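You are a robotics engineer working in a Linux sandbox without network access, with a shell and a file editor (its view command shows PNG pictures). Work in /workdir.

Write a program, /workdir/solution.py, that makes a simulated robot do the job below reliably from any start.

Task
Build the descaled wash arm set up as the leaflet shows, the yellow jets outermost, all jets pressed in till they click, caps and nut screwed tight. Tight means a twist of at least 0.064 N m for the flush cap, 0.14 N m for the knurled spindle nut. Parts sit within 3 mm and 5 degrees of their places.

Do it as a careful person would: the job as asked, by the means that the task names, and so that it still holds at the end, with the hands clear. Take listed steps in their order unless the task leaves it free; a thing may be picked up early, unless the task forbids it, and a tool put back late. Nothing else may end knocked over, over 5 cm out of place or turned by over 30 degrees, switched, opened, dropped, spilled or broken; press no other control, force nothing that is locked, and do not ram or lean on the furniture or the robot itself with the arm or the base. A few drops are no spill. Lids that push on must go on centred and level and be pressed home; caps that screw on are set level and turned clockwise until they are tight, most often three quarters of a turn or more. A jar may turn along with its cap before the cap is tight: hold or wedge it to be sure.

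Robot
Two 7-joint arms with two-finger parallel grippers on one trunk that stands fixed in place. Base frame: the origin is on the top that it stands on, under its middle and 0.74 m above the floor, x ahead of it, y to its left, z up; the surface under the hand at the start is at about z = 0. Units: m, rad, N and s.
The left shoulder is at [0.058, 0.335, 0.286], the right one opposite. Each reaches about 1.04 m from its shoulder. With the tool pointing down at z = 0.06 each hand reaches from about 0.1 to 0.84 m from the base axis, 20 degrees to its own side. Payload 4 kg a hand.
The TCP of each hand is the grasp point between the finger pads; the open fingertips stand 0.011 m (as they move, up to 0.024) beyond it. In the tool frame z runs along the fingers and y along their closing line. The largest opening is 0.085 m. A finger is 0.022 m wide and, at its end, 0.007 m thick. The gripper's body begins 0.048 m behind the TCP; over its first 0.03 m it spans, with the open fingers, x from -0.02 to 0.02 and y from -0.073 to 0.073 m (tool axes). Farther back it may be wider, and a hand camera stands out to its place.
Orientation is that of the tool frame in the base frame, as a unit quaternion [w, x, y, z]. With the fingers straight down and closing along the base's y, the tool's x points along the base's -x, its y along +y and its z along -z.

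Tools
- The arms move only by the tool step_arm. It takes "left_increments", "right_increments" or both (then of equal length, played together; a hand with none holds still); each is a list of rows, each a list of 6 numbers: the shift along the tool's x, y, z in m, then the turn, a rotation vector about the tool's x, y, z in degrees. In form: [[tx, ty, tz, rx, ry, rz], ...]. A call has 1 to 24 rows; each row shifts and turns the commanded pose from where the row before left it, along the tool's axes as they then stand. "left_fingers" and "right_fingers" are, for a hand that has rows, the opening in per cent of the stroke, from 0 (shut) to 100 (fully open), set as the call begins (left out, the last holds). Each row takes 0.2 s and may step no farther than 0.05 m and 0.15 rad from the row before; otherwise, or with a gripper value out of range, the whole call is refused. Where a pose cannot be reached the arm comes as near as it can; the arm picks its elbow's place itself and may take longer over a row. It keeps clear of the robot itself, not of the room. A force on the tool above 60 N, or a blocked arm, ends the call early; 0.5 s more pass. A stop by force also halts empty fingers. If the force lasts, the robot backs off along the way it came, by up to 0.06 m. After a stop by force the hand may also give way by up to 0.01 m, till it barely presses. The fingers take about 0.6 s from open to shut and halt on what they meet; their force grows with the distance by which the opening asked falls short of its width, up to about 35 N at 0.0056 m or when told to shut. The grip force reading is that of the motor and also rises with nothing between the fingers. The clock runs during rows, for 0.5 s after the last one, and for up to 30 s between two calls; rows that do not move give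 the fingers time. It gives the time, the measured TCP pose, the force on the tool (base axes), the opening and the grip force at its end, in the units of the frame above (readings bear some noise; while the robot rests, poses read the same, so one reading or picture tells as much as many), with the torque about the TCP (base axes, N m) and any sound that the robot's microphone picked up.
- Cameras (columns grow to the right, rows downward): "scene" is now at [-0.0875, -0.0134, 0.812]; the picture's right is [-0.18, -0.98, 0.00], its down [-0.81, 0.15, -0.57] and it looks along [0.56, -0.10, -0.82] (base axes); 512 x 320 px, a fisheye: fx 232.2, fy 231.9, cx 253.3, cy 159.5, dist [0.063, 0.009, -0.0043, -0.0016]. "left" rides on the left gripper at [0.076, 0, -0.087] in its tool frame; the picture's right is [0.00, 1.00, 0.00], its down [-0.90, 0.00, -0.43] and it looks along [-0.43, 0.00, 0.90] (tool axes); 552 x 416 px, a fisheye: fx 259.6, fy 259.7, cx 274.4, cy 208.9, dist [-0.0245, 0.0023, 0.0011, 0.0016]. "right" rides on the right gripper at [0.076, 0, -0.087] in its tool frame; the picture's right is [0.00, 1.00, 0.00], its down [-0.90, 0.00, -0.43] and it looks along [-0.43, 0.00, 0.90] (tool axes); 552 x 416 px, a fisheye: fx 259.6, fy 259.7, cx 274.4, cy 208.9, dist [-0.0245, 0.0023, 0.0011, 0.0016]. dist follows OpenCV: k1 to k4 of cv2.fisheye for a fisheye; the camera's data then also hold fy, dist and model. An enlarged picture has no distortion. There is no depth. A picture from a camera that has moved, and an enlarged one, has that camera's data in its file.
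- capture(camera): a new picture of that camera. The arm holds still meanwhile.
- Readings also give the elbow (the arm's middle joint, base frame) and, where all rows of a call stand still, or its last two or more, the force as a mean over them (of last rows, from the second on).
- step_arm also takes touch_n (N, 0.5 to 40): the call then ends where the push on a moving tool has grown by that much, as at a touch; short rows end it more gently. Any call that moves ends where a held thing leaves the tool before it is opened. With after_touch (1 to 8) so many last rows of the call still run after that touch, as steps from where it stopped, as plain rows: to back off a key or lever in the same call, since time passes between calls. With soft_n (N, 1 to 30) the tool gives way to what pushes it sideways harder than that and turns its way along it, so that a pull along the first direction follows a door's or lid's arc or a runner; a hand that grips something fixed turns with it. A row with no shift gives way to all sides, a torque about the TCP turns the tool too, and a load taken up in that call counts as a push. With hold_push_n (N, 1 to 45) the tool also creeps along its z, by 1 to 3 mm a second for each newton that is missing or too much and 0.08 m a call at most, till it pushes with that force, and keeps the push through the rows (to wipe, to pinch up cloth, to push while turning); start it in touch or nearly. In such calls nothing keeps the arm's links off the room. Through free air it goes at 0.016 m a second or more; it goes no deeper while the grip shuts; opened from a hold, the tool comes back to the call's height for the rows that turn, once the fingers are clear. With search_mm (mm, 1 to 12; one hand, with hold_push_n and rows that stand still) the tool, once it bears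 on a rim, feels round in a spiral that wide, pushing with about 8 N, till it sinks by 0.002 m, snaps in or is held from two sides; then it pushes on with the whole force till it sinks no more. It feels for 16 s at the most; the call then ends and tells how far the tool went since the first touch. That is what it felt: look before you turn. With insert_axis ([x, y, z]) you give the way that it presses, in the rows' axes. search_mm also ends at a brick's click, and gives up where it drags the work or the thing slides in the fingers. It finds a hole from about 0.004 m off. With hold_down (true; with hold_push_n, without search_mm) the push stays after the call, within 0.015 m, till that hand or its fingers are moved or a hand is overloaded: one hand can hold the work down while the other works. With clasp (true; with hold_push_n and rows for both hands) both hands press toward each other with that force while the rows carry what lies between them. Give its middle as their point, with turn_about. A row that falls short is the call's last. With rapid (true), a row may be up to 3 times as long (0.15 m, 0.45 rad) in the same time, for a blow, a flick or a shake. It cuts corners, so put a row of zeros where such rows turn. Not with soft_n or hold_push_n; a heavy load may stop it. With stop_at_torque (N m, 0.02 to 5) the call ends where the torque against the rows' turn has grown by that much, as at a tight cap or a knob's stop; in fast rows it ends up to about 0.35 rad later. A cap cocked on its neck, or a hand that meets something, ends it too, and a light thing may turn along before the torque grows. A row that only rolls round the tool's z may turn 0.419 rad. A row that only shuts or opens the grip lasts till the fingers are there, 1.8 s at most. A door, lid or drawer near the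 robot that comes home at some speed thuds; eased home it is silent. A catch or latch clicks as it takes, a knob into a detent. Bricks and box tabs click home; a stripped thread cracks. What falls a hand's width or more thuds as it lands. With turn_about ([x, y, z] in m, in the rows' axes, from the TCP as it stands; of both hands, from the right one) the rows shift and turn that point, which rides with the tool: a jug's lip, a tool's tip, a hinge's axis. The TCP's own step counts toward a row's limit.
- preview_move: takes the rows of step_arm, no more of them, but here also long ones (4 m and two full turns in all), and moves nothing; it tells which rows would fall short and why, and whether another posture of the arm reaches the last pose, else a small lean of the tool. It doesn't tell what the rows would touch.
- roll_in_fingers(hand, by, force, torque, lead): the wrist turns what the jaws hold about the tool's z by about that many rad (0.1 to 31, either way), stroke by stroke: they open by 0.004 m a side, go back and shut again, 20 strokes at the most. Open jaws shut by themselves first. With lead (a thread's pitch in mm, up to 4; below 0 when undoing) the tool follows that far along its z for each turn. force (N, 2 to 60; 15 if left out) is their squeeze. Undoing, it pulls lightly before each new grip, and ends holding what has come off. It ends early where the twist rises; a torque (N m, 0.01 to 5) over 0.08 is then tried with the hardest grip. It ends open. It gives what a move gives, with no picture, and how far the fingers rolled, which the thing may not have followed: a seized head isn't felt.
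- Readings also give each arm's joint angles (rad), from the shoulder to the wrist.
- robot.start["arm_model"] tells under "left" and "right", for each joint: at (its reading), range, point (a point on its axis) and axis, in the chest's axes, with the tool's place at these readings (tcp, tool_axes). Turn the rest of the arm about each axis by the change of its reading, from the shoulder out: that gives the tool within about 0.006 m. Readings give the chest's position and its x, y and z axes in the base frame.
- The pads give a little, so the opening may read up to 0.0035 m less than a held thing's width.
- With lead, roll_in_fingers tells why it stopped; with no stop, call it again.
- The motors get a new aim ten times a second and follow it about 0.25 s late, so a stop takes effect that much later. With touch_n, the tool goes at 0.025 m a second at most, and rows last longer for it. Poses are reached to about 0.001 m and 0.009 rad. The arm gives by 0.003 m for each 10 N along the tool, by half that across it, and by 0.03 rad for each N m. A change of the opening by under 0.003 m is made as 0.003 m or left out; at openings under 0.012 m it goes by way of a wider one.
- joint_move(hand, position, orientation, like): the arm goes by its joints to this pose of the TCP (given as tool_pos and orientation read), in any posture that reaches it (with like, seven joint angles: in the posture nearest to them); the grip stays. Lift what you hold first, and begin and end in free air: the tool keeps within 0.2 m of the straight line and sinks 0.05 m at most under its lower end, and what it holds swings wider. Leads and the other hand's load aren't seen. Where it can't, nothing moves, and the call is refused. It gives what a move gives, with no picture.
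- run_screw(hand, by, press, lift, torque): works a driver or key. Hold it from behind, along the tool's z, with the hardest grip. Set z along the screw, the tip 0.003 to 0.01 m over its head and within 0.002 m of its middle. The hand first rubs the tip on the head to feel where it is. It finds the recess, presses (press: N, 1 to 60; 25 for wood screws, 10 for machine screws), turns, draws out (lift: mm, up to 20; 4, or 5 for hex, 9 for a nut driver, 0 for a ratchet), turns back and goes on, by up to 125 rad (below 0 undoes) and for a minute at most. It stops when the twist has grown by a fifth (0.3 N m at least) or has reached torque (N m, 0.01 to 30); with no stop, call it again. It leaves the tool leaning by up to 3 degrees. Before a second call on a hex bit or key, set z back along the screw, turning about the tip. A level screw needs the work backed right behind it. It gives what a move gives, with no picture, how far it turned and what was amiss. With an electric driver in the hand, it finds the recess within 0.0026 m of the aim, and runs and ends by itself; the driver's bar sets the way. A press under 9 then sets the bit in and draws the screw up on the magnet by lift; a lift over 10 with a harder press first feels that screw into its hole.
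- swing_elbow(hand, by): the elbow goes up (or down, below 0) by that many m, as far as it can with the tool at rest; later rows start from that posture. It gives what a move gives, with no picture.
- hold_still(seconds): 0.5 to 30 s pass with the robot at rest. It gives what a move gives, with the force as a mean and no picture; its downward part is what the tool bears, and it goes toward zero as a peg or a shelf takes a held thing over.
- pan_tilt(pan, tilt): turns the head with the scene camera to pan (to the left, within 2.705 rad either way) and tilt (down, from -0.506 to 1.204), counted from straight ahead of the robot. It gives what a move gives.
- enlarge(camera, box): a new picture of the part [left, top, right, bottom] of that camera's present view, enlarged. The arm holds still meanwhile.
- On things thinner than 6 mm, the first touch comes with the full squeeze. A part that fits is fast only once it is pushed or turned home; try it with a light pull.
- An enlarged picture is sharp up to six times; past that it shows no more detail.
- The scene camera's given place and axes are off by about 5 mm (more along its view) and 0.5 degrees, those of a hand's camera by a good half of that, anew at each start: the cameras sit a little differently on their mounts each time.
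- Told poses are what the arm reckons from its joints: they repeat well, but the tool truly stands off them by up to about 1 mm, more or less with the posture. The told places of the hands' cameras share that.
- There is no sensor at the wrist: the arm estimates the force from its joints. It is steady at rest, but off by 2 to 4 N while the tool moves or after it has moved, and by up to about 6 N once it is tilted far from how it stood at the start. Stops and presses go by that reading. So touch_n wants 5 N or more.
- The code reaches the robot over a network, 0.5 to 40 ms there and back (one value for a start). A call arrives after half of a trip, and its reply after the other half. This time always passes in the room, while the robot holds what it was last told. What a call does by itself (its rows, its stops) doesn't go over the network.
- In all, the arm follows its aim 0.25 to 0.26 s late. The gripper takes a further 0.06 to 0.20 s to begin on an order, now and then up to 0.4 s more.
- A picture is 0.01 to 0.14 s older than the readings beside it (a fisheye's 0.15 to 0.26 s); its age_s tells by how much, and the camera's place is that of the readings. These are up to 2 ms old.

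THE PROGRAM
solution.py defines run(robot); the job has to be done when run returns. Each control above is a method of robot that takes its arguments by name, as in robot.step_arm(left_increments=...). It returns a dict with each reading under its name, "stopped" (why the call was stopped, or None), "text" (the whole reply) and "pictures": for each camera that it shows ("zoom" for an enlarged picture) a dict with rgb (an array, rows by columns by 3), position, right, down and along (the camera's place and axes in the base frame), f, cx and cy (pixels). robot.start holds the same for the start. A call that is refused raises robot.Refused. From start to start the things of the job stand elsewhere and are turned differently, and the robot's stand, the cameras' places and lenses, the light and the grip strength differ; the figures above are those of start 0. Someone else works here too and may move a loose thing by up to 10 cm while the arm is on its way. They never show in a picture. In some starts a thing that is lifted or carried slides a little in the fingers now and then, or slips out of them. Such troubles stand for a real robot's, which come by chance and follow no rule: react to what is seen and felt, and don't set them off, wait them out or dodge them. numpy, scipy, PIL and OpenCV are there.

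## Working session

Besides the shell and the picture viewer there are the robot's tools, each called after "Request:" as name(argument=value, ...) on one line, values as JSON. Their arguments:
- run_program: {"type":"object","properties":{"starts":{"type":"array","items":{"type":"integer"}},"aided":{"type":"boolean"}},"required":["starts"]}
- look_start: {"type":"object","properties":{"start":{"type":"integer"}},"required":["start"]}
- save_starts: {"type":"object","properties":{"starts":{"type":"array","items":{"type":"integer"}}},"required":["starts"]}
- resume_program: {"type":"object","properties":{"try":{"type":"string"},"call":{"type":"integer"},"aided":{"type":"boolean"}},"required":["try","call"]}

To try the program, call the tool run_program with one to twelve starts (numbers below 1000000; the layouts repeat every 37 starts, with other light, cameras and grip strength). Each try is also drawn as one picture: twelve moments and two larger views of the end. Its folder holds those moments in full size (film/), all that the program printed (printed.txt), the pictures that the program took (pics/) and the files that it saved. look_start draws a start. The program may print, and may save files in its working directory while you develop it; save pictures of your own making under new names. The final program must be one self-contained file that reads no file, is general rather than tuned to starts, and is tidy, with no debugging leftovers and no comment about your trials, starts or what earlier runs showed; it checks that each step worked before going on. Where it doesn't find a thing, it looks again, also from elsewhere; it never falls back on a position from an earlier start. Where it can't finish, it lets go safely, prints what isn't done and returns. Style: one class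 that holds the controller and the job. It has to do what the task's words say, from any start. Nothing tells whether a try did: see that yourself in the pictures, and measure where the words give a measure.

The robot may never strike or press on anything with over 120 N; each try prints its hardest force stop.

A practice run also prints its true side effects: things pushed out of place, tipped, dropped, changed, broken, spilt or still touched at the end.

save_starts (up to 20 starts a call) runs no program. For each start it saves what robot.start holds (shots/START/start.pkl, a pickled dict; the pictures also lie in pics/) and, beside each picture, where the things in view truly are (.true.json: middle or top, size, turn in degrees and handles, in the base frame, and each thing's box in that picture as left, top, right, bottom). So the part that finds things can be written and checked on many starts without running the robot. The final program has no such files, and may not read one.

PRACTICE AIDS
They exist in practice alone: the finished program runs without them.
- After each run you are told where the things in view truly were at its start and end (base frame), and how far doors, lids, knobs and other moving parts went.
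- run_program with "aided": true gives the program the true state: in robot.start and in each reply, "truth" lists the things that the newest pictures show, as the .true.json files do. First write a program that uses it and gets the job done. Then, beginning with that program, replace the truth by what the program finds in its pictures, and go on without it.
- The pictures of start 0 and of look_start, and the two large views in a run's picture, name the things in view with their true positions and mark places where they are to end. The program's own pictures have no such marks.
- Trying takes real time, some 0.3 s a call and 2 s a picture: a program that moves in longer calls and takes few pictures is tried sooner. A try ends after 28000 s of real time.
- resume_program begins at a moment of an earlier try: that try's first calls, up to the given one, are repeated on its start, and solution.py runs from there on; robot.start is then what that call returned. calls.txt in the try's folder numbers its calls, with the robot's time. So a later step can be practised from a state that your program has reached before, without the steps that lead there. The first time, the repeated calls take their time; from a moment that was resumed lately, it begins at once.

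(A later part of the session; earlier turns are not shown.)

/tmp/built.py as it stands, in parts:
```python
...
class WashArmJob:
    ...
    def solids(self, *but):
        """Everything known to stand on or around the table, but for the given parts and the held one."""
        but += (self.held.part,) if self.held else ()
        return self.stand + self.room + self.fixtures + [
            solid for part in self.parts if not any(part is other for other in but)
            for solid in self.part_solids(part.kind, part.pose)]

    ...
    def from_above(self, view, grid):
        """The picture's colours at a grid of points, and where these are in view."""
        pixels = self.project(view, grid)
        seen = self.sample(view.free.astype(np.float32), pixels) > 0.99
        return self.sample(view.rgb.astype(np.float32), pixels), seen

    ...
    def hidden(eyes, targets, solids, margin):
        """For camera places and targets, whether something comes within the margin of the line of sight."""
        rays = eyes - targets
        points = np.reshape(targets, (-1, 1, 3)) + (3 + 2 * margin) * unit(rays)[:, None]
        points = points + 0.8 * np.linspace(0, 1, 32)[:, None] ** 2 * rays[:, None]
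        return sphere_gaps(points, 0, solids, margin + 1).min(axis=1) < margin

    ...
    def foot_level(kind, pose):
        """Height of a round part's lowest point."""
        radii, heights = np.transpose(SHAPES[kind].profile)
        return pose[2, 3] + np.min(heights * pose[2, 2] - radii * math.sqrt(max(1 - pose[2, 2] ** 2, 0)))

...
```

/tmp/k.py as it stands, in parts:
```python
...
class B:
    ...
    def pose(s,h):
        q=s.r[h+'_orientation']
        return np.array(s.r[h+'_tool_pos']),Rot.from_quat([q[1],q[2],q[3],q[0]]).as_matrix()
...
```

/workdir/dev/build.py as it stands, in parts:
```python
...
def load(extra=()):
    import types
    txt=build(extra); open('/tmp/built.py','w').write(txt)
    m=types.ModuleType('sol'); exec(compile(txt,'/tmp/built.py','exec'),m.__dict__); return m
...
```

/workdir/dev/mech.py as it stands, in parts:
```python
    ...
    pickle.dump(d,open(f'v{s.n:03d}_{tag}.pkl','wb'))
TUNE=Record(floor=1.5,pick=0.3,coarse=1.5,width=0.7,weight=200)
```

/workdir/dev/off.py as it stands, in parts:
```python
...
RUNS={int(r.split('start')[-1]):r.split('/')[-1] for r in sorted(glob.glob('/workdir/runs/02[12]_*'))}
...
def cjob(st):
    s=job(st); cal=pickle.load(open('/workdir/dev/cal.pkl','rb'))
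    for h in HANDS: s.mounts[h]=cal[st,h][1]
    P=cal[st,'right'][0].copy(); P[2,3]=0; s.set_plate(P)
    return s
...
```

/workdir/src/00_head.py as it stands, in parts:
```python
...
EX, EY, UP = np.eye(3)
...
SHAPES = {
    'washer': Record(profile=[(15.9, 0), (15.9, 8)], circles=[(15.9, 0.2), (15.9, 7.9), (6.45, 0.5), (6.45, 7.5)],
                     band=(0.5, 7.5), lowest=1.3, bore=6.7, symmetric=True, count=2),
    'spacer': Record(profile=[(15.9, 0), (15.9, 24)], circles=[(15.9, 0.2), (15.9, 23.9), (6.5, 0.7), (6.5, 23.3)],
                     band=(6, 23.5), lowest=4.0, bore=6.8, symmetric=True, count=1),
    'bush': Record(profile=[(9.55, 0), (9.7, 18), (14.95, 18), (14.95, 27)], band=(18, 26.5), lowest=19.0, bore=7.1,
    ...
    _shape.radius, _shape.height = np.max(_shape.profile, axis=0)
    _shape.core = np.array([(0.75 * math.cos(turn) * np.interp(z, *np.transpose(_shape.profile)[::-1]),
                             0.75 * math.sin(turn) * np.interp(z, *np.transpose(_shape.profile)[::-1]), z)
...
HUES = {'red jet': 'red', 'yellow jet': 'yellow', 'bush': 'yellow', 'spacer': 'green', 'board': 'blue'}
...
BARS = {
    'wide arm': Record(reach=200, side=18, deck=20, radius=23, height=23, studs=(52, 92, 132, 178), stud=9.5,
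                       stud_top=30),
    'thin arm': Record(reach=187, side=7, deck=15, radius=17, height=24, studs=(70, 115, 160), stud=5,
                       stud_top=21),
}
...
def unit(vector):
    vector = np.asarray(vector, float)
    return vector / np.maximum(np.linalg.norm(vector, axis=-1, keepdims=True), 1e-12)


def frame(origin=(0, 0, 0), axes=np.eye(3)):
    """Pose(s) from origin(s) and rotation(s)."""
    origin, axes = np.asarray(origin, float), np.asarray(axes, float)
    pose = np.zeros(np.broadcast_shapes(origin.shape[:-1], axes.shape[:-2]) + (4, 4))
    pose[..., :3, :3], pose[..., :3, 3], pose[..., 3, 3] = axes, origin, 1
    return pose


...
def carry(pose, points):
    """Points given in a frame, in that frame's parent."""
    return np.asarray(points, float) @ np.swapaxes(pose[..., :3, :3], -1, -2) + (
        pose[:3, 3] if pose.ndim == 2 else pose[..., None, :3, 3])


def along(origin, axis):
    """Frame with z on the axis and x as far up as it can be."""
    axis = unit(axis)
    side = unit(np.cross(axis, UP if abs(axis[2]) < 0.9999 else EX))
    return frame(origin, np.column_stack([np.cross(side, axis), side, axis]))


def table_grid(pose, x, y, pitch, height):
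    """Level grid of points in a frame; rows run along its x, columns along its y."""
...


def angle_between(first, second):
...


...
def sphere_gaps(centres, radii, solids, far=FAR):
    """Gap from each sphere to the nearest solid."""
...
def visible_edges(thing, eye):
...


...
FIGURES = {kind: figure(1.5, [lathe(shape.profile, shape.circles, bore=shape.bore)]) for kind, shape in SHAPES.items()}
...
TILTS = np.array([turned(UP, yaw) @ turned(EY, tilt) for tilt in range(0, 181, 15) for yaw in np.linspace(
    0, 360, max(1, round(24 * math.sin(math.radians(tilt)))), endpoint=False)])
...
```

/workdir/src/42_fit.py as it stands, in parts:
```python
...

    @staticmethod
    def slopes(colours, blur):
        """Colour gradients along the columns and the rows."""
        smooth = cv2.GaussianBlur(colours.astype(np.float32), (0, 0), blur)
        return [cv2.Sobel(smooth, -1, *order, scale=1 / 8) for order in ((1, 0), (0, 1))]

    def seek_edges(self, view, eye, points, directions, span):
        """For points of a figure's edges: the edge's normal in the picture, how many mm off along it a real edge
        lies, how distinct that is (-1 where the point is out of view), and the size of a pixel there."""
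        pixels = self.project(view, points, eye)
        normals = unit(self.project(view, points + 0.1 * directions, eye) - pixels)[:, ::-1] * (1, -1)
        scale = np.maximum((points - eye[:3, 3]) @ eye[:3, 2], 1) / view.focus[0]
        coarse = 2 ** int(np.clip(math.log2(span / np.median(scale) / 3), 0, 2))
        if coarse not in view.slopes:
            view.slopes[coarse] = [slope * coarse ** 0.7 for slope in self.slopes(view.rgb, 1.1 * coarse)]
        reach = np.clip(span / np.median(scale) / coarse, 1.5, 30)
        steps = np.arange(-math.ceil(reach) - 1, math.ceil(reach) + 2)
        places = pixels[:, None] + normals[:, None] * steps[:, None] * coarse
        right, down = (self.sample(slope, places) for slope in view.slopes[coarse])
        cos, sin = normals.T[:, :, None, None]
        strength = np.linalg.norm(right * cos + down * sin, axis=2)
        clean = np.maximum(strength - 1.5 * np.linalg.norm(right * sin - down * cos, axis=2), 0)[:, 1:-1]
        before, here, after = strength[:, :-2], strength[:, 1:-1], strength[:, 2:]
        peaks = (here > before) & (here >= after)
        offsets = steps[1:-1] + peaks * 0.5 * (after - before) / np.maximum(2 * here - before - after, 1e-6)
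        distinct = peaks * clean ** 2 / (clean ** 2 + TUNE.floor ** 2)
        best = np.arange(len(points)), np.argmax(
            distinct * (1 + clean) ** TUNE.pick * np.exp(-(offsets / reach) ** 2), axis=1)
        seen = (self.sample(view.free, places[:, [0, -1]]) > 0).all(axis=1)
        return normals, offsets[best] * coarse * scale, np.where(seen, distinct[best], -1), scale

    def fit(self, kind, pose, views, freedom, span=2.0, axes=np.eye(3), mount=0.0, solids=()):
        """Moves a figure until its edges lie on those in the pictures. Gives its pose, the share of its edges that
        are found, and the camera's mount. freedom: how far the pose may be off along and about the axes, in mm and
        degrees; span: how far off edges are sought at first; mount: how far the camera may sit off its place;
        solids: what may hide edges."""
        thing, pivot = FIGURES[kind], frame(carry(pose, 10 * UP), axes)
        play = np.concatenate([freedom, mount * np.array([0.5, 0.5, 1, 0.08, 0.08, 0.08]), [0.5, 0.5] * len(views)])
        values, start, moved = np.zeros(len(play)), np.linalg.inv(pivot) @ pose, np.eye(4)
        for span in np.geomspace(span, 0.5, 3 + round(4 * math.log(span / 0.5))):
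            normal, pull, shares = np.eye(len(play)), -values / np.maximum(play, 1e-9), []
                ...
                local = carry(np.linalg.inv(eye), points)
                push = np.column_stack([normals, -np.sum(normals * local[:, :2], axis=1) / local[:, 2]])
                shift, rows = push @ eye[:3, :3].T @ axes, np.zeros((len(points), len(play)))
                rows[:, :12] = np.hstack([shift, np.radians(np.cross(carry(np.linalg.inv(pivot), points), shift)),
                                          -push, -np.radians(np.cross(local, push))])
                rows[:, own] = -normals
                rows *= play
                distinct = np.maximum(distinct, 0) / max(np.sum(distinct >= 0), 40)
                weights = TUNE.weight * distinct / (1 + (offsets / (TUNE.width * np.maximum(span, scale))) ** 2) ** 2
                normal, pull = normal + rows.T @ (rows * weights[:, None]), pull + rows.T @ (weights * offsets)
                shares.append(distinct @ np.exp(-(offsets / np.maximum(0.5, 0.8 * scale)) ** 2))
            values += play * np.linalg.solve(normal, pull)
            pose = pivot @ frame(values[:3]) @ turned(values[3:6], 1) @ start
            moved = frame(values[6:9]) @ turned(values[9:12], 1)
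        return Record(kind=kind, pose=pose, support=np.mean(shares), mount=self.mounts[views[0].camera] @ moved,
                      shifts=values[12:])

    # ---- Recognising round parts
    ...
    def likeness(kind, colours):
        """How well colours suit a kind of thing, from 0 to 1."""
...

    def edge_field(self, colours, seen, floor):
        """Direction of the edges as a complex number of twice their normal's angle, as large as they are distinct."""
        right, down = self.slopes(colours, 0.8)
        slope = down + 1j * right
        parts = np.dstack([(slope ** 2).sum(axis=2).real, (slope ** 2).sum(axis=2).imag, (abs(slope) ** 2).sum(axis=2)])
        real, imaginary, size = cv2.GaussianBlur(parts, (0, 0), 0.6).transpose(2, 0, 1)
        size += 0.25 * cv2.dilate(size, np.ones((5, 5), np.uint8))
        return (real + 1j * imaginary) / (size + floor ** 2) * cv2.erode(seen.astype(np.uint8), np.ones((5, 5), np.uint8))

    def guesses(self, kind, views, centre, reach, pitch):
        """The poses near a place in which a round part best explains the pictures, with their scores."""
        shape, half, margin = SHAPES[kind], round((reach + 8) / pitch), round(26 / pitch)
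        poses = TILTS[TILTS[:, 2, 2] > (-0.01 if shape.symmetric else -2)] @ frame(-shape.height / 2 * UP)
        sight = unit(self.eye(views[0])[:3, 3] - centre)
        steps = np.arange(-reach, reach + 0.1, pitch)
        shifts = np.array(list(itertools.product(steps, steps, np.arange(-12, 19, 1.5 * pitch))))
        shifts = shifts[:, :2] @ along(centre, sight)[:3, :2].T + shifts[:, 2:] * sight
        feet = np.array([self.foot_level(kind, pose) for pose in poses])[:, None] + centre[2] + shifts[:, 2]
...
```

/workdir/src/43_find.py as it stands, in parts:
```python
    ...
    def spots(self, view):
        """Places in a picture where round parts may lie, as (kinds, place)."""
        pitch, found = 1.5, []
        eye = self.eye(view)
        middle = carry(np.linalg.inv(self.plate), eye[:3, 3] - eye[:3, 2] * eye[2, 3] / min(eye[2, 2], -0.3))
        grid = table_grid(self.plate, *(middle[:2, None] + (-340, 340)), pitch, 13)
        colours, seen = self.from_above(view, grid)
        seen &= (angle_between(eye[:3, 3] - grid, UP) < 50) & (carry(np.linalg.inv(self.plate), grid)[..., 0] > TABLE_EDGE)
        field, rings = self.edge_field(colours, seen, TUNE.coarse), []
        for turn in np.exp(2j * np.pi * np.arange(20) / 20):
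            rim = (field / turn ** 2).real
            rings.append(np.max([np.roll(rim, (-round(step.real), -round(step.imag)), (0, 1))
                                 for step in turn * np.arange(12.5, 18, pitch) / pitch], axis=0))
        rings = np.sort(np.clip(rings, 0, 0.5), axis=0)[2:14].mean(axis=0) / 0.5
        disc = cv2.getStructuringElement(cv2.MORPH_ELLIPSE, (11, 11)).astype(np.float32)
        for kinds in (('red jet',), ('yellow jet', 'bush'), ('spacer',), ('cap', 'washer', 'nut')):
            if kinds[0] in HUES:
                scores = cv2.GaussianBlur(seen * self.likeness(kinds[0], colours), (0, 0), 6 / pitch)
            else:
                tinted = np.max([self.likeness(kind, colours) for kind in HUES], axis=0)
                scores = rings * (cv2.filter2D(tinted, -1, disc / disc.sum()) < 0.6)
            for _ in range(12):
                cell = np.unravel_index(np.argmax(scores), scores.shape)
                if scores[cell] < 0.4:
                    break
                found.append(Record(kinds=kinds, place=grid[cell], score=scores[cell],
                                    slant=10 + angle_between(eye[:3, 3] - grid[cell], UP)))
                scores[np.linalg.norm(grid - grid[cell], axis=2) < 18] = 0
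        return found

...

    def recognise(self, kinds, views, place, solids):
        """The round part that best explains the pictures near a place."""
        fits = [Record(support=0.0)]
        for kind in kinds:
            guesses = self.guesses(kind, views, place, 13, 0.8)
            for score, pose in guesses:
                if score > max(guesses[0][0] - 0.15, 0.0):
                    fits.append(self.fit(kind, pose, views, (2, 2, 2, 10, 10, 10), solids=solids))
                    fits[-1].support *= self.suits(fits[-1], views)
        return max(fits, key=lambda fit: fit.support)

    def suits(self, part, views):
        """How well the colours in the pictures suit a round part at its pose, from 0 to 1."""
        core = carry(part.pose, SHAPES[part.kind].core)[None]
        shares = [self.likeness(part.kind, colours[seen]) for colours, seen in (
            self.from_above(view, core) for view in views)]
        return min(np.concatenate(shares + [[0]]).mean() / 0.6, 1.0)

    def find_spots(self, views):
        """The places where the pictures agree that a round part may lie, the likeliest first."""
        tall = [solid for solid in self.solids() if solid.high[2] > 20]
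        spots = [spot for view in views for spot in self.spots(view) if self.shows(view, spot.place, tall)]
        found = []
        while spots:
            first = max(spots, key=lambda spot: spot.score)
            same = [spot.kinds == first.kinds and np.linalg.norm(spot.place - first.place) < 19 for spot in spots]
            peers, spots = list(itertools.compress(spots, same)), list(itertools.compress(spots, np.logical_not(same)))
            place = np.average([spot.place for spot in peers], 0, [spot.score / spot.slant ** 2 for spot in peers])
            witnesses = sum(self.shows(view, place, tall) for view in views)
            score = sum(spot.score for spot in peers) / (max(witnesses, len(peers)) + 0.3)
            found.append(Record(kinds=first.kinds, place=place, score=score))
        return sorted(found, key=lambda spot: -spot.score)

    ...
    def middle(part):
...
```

View /tmp/v.png

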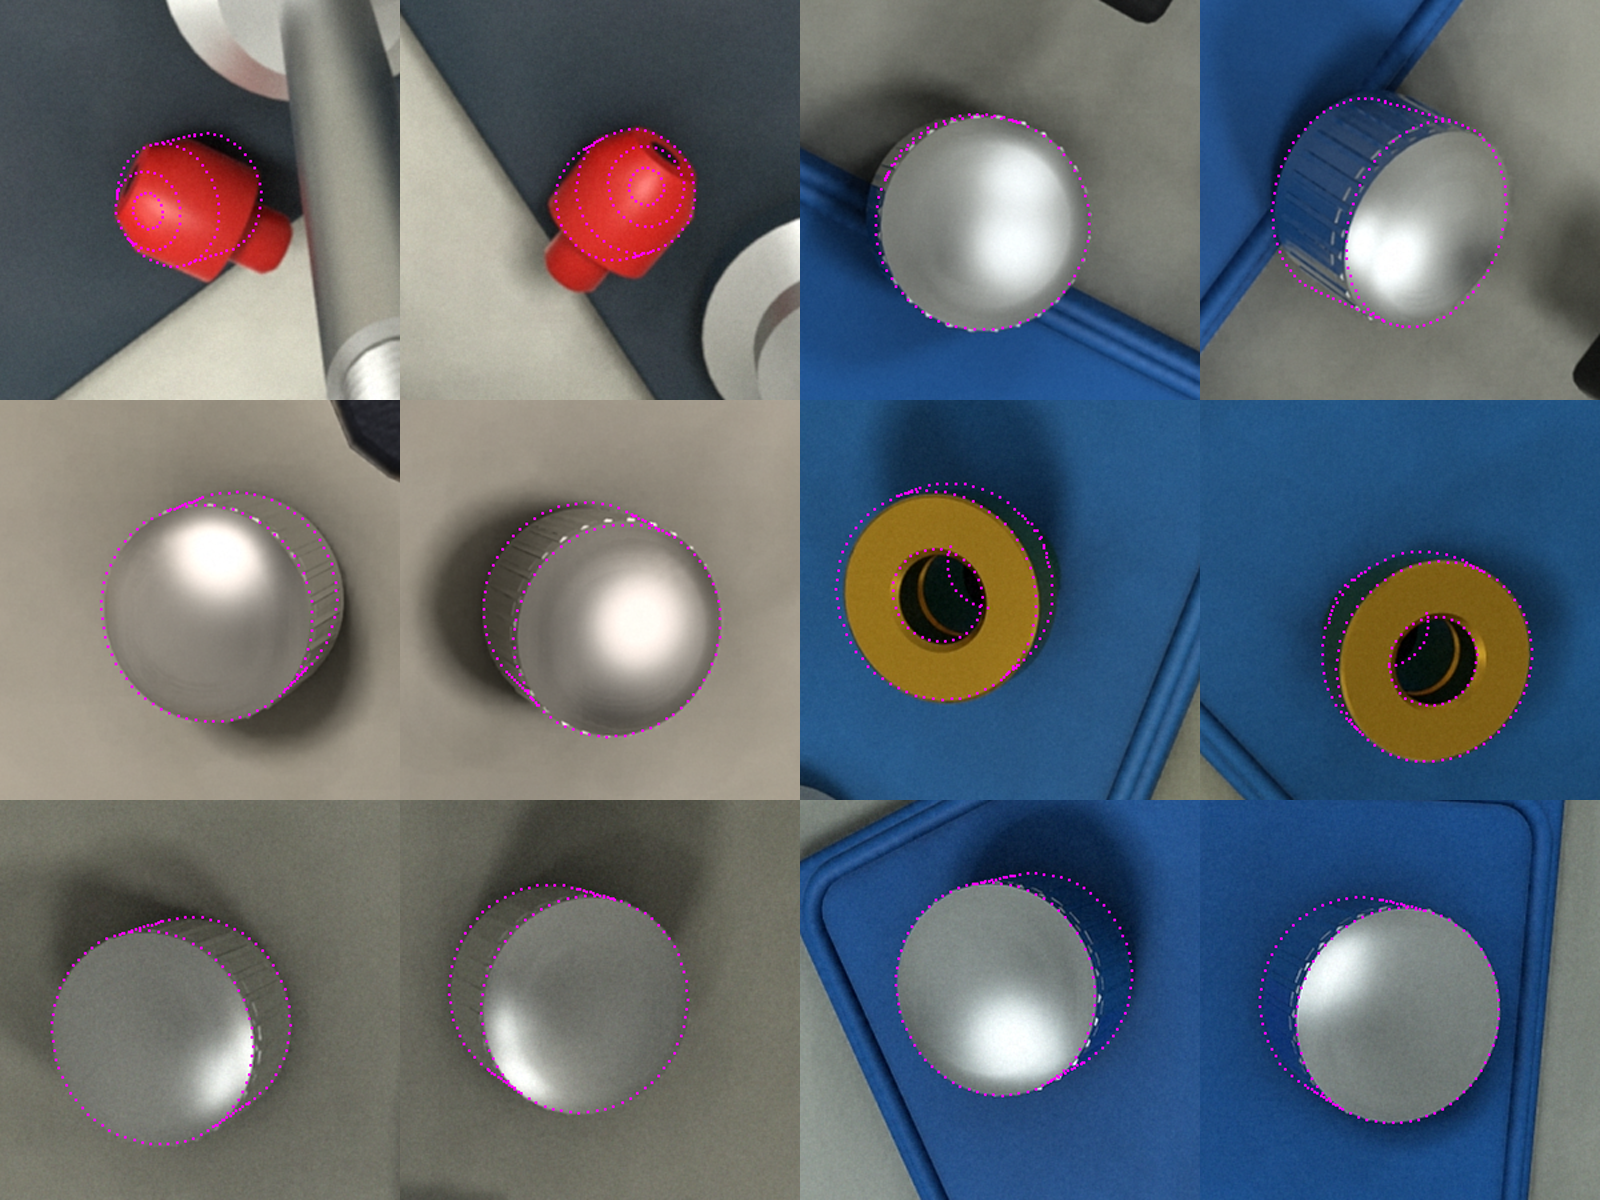

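```bash
cd /workdir; python3 - <<'E'
p='src/42_fit.py'; t=open(p).read()
a=t.index('    def guesses(self')
t=t[:a]+'''    @staticmethod
    def template(kind, pose, eye, flat, margin):
        """How a round part looks from a place, as three layers of weights for the edge field's two parts and for the
        colour. flat: from places to cells; margin: the number of cells on each side of the middle."""
        layers = np.zeros((3, 2 * margin + 1, 2 * margin + 1), np.float32)
        points, directions = visible_edges(FIGURES[kind], carry(np.linalg.inv(pose), eye))
        runs = directions @ pose[:3, :3].T @ flat @ (1, 1j)
        wanted = -runs ** 2 / (abs(runs) + 1e-6) / (abs(runs).sum() + 15)
        cells = tuple((carry(pose, points) @ flat).round().astype(int).T + margin)
        np.add.at(layers[0], cells, wanted.real)
        np.add.at(layers[1], cells, wanted.imag)
        rings = (carry(pose, SHAPES[kind].rings) @ flat).round().astype(np.int32)[..., ::-1] + margin
        for pair in zip(rings, rings[1:]):
            cv2.fillConvexPoly(layers[2], cv2.convexHull(np.vstack(pair)), 1)
        halo = cv2.dilate(layers[2], np.ones((9, 9), np.uint8)) - layers[2]
        layers[2] = 0.6 * layers[2] / layers[2].sum() - TUNE.halo * (kind in HUES) * halo / halo.sum()
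        return np.dstack(layers)

    def guesses(self, kind, views, centre, reach=13.0, pitch=0.8):
        """The poses near a place in which a round part best explains the pictures."""
        shape, half, margin = SHAPES[kind], round((reach + 8) / pitch), round(26 / pitch)
        poses = TILTS[TILTS[:, 2, 2] > (-0.01 if shape.symmetric else -2)] @ frame(-shape.height / 2 * UP)
        sight = unit(self.eye(views[0])[:3, 3] - centre)
        steps = np.arange(-reach, reach + 0.1, pitch)
        shifts = np.array(list(itertools.product(steps, steps, np.arange(-12, 19, 1.5 * pitch))))
        shifts = shifts[:, :2] @ along(centre, sight)[:3, :2].T + shifts[:, 2:] * sight
        feet = np.array([self.foot_level(kind, pose) for pose in poses])[:, None] + centre[2] + shifts[:, 2]
        scores = 0.03 * np.minimum(feet + 1, 0)
        for view in views:
            eye = self.eye(view)[:3, 3]
            plane, extent = along(centre, eye - centre), ((-half - margin - 0.25) * pitch, (half + margin + 0.3) * pitch)
            colours, seen = self.from_above(view, table_grid(plane, extent, extent, pitch / 2, 0))
            colours, seen = cv2.resize(colours, None, fx=0.5, fy=0.5, interpolation=cv2.INTER_AREA), seen[::2, ::2]
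            field, flat = self.edge_field(colours, seen), plane[:3, :2] / pitch
            layers = np.dstack([field.real, field.imag, np.where(seen, self.likeness(kind, colours), 0.5)])
            maps = [cv2.matchTemplate(layers.astype(np.float32), self.template(kind, pose, eye - centre, flat, margin),
                                      cv2.TM_CCORR) for pose in poses]
            rows, columns = np.clip((shifts @ flat).round().astype(int) + half, 0, 2 * half).T
            scores += np.array(maps)[:, rows, columns] / len(views)
        best, found = scores.max(axis=1), []
        for _ in range(6):
            k = np.argmax(best)
            found.append(frame(centre + shifts[np.argmax(scores[k])]) @ poses[k])
            best[angle_between(poses[:, :3, 2], poses[k, :3, 2]) < 22] = -np.inf
        return found
'''
t=t.replace("def edge_field(self, colours, seen, floor):","def edge_field(self, colours, seen):").replace("(size + floor ** 2)","(size + 2.25)")
t=t.replace("TUNE.floor ** 2","2.25").replace("TUNE.pick","0.3").replace("TUNE.weight","200").replace("TUNE.width","0.7")
t=t.replace(""",
                      shifts=values[12:])""",")")
open(p,'w').write(t)
p='src/43_find.py'; t=open(p).read()
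t=t.replace("self.edge_field(colours, seen, TUNE.coarse)","self.edge_field(colours, seen)")
a=t.index('    def recognise(self'); b=t.index('    def find_spots')
t=t[:a]+'''    def recognise(self, kinds, views, place, solids):
        """The round part that best explains the pictures near a place."""
        def judged(kind, pose, span):
            part = self.fit(kind, pose, views, (2, 2, 2, 10, 10, 10), span, solids=solids)
            core = carry(part.pose, SHAPES[kind].core)
            shares = [self.likeness(kind, colours[seen & ~self.hidden(view.told[:3, 3], core, solids, 0.0)])
                      for view in views for colours, seen in [self.from_above(view, core[None])]]
            part.support *= min(np.concatenate(shares + [[0]]).mean() / 0.6, 1.0)
            part.support *= np.clip(1.3 + sphere_gaps(core, 0, solids).min() / 5, 0, 1)
            return part
        fits = [judged(kind, pose, 2.0) for kind in kinds for pose in self.guesses(kind, views, place)]
        for k in range(12):
            best = max(fits, key=lambda fit: fit.support)
            axis = best.pose[:3, 2]
            resting = unit(axis * (1, 1, 0) if abs(axis[2]) < 0.7 else axis * UP)
            axis = resting if k % 2 == 0 else unit(axis + self.random.normal(0, 0.12, 3))
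            pivot = FIGURES[best.kind].height * self.random.uniform(0.4, 1) * UP
            origin = carry(best.pose, pivot) + self.random.normal(0, 0.5, 3)
            fits.append(judged(best.kind, along(origin, axis) @ frame(-pivot), 1.2))
        return max(fits, key=lambda fit: fit.support)

'''+t[b:]
t=t.replace("colours[seen & ~self.hidden(view.told[:3, 3], core, solids, 0.0)])","colours[seen & ~self.hidden(view.told[:3, 3], core, solids, 0.0)])")
open(p,'w').write(t)
p='src/00_head.py'; t=open(p).read()
a=t.index("    _shape.core = "); b=t.index("HUES =")
t=t[:a]+'''    _around = np.array([(math.cos(turn), math.sin(turn), 0) for turn in np.arange(16) * math.pi / 8])
    _shape.rings = np.array([radius * _around + z * UP for radius, z in _shape.profile])
    _shape.core = np.vstack([0.75 * np.interp(z, *np.transpose(_shape.profile)[::-1]) * _around[::2] + z * UP
                             for z in np.linspace(2, _shape.height - 2, 4)])
'''+t[b:]
open(p,'w').write(t)
p='dev/mech.py'; t=open(p).read()
t=t.replace("TUNE=Record(floor=1.5,pick=0.3,coarse=1.5,width=0.7,weight=200)","TUNE=Record(halo=0.6)")
open(p,'w').write(t)
E
cat > /tmp/c.py <<'E'
from off import *
for st,r in list(RUNS.items())[int(sys.argv[1])::2]:
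    s=cjob(st); vs=views(r,'part'); t=time.time(); o=[]
    s.fixtures,s.parts=pickle.load(open(f'/tmp/fix{st}.pkl','rb')) if st not in (2,4) else ([],[])
    for n in sorted({v.number for v in vs}):
        m=[v for v in vs if v.number==n]; k=m[0].kind; tr=Record(kind=k,pose=m[0].pose)
        if k in BARS: continue
        kinds=[g for g in (('red jet',), ('yellow jet', 'bush'), ('spacer',), ('cap', 'washer', 'nut')) if k in g][0]
        c=s.middle(tr)+s.random.uniform(-6,6,3); c[2]=13
        fs=[s.recognise([q],m,c,s.solids()) for q in kinds]; f=fs[kinds.index(k)]; other=max([g.support for g in fs if g is not f]+[0])
        ref=s.fit(k,tr.pose,m,(2,2,2,10,10,10),solids=s.solids())
        e=np.linalg.norm(s.middle(f)-s.middle(tr)); a=angle_between(f.pose[:3,2],UP); b=angle_between(tr.pose[:3,2],UP)
        if SHAPES[k].symmetric: a,b=min(a,180-a),min(b,180-b)
        o.append(f.support)
        if e>2 or abs(a-b)>3 or f.support<0.6 or other>f.support-0.12 or ref.support>f.support+.04: print('  ',st,n,k,'sup %.2f ref %.2f other %.2f e %.1f tilt %.0f true %.0f'%(f.support,ref.support,other,e,a,b))
        for v in m: v.slopes={}
    print(st,np.sort(o),'%.0fs'%(time.time()-t),flush=True)
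E
(./pp /tmp/c.py 0 > /tmp/o0 2>&1 & ./pp /tmp/c.py 1 > /tmp/o1 2>&1; wait); cat /tmp/o0 /tmp/o1
```

```text
2 [0.69 0.75 0.76 0.77 0.77 0.78 0.8  0.83 0.84 0.85 0.85 0.87 0.91 0.92] 41s
1 [0.72 0.73 0.76 0.77 0.77 0.78 0.78 0.81 0.82 0.85 0.86 0.88 0.93 0.94] 41s
20 [0.71 0.73 0.73 0.74 0.75 0.75 0.75 0.78 0.81 0.83 0.85 0.88 0.92 0.93] 40s
22 [0.71 0.72 0.72 0.73 0.77 0.78 0.82 0.84 0.85 0.85 0.86 0.88 0.92 0.94] 41s
3 [0.69 0.72 0.74 0.74 0.76 0.78 0.78 0.82 0.85 0.86 0.87 0.9  0.94 0.95] 40s
   7 15 nut sup 0.84 ref 0.84 other 0.50 e 2.9 tilt 0 true 0
7 [0.71 0.72 0.75 0.75 0.76 0.76 0.8  0.84 0.86 0.86 0.88 0.89 0.92 0.94] 41s
4 [0.7  0.72 0.72 0.74 0.74 0.75 0.82 0.84 0.86 0.86 0.87 0.88 0.9  0.92] 41s
14 [0.68 0.73 0.74 0.75 0.75 0.76 0.77 0.8  0.82 0.83 0.89 0.89 0.92 0.93] 47s
   21 9 red jet sup 0.73 ref 0.73 other 0.00 e 2.3 tilt 90 true 90
   21 12 yellow jet sup 0.72 ref 0.72 other 0.30 e 2.1 tilt 90 true 90
   21 14 cap sup 0.74 ref 0.74 other 0.22 e 2.0 tilt 1 true 0
   21 15 nut sup 0.72 ref 0.31 other 0.34 e 2.5 tilt 24 true 24
21 [0.72 0.72 0.72 0.73 0.74 0.74 0.74 0.76 0.82 0.82 0.87 0.9  0.91 0.94] 42s
24 [0.71 0.71 0.72 0.74 0.74 0.75 0.77 0.77 0.81 0.81 0.84 0.89 0.92 0.93] 41s
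5 [0.7  0.72 0.73 0.74 0.75 0.76 0.77 0.77 0.79 0.8  0.81 0.88 0.88 0.92] 39s
9 [0.69 0.69 0.7  0.74 0.75 0.76 0.76 0.76 0.8  0.84 0.85 0.91 0.93 0.93] 40s
```

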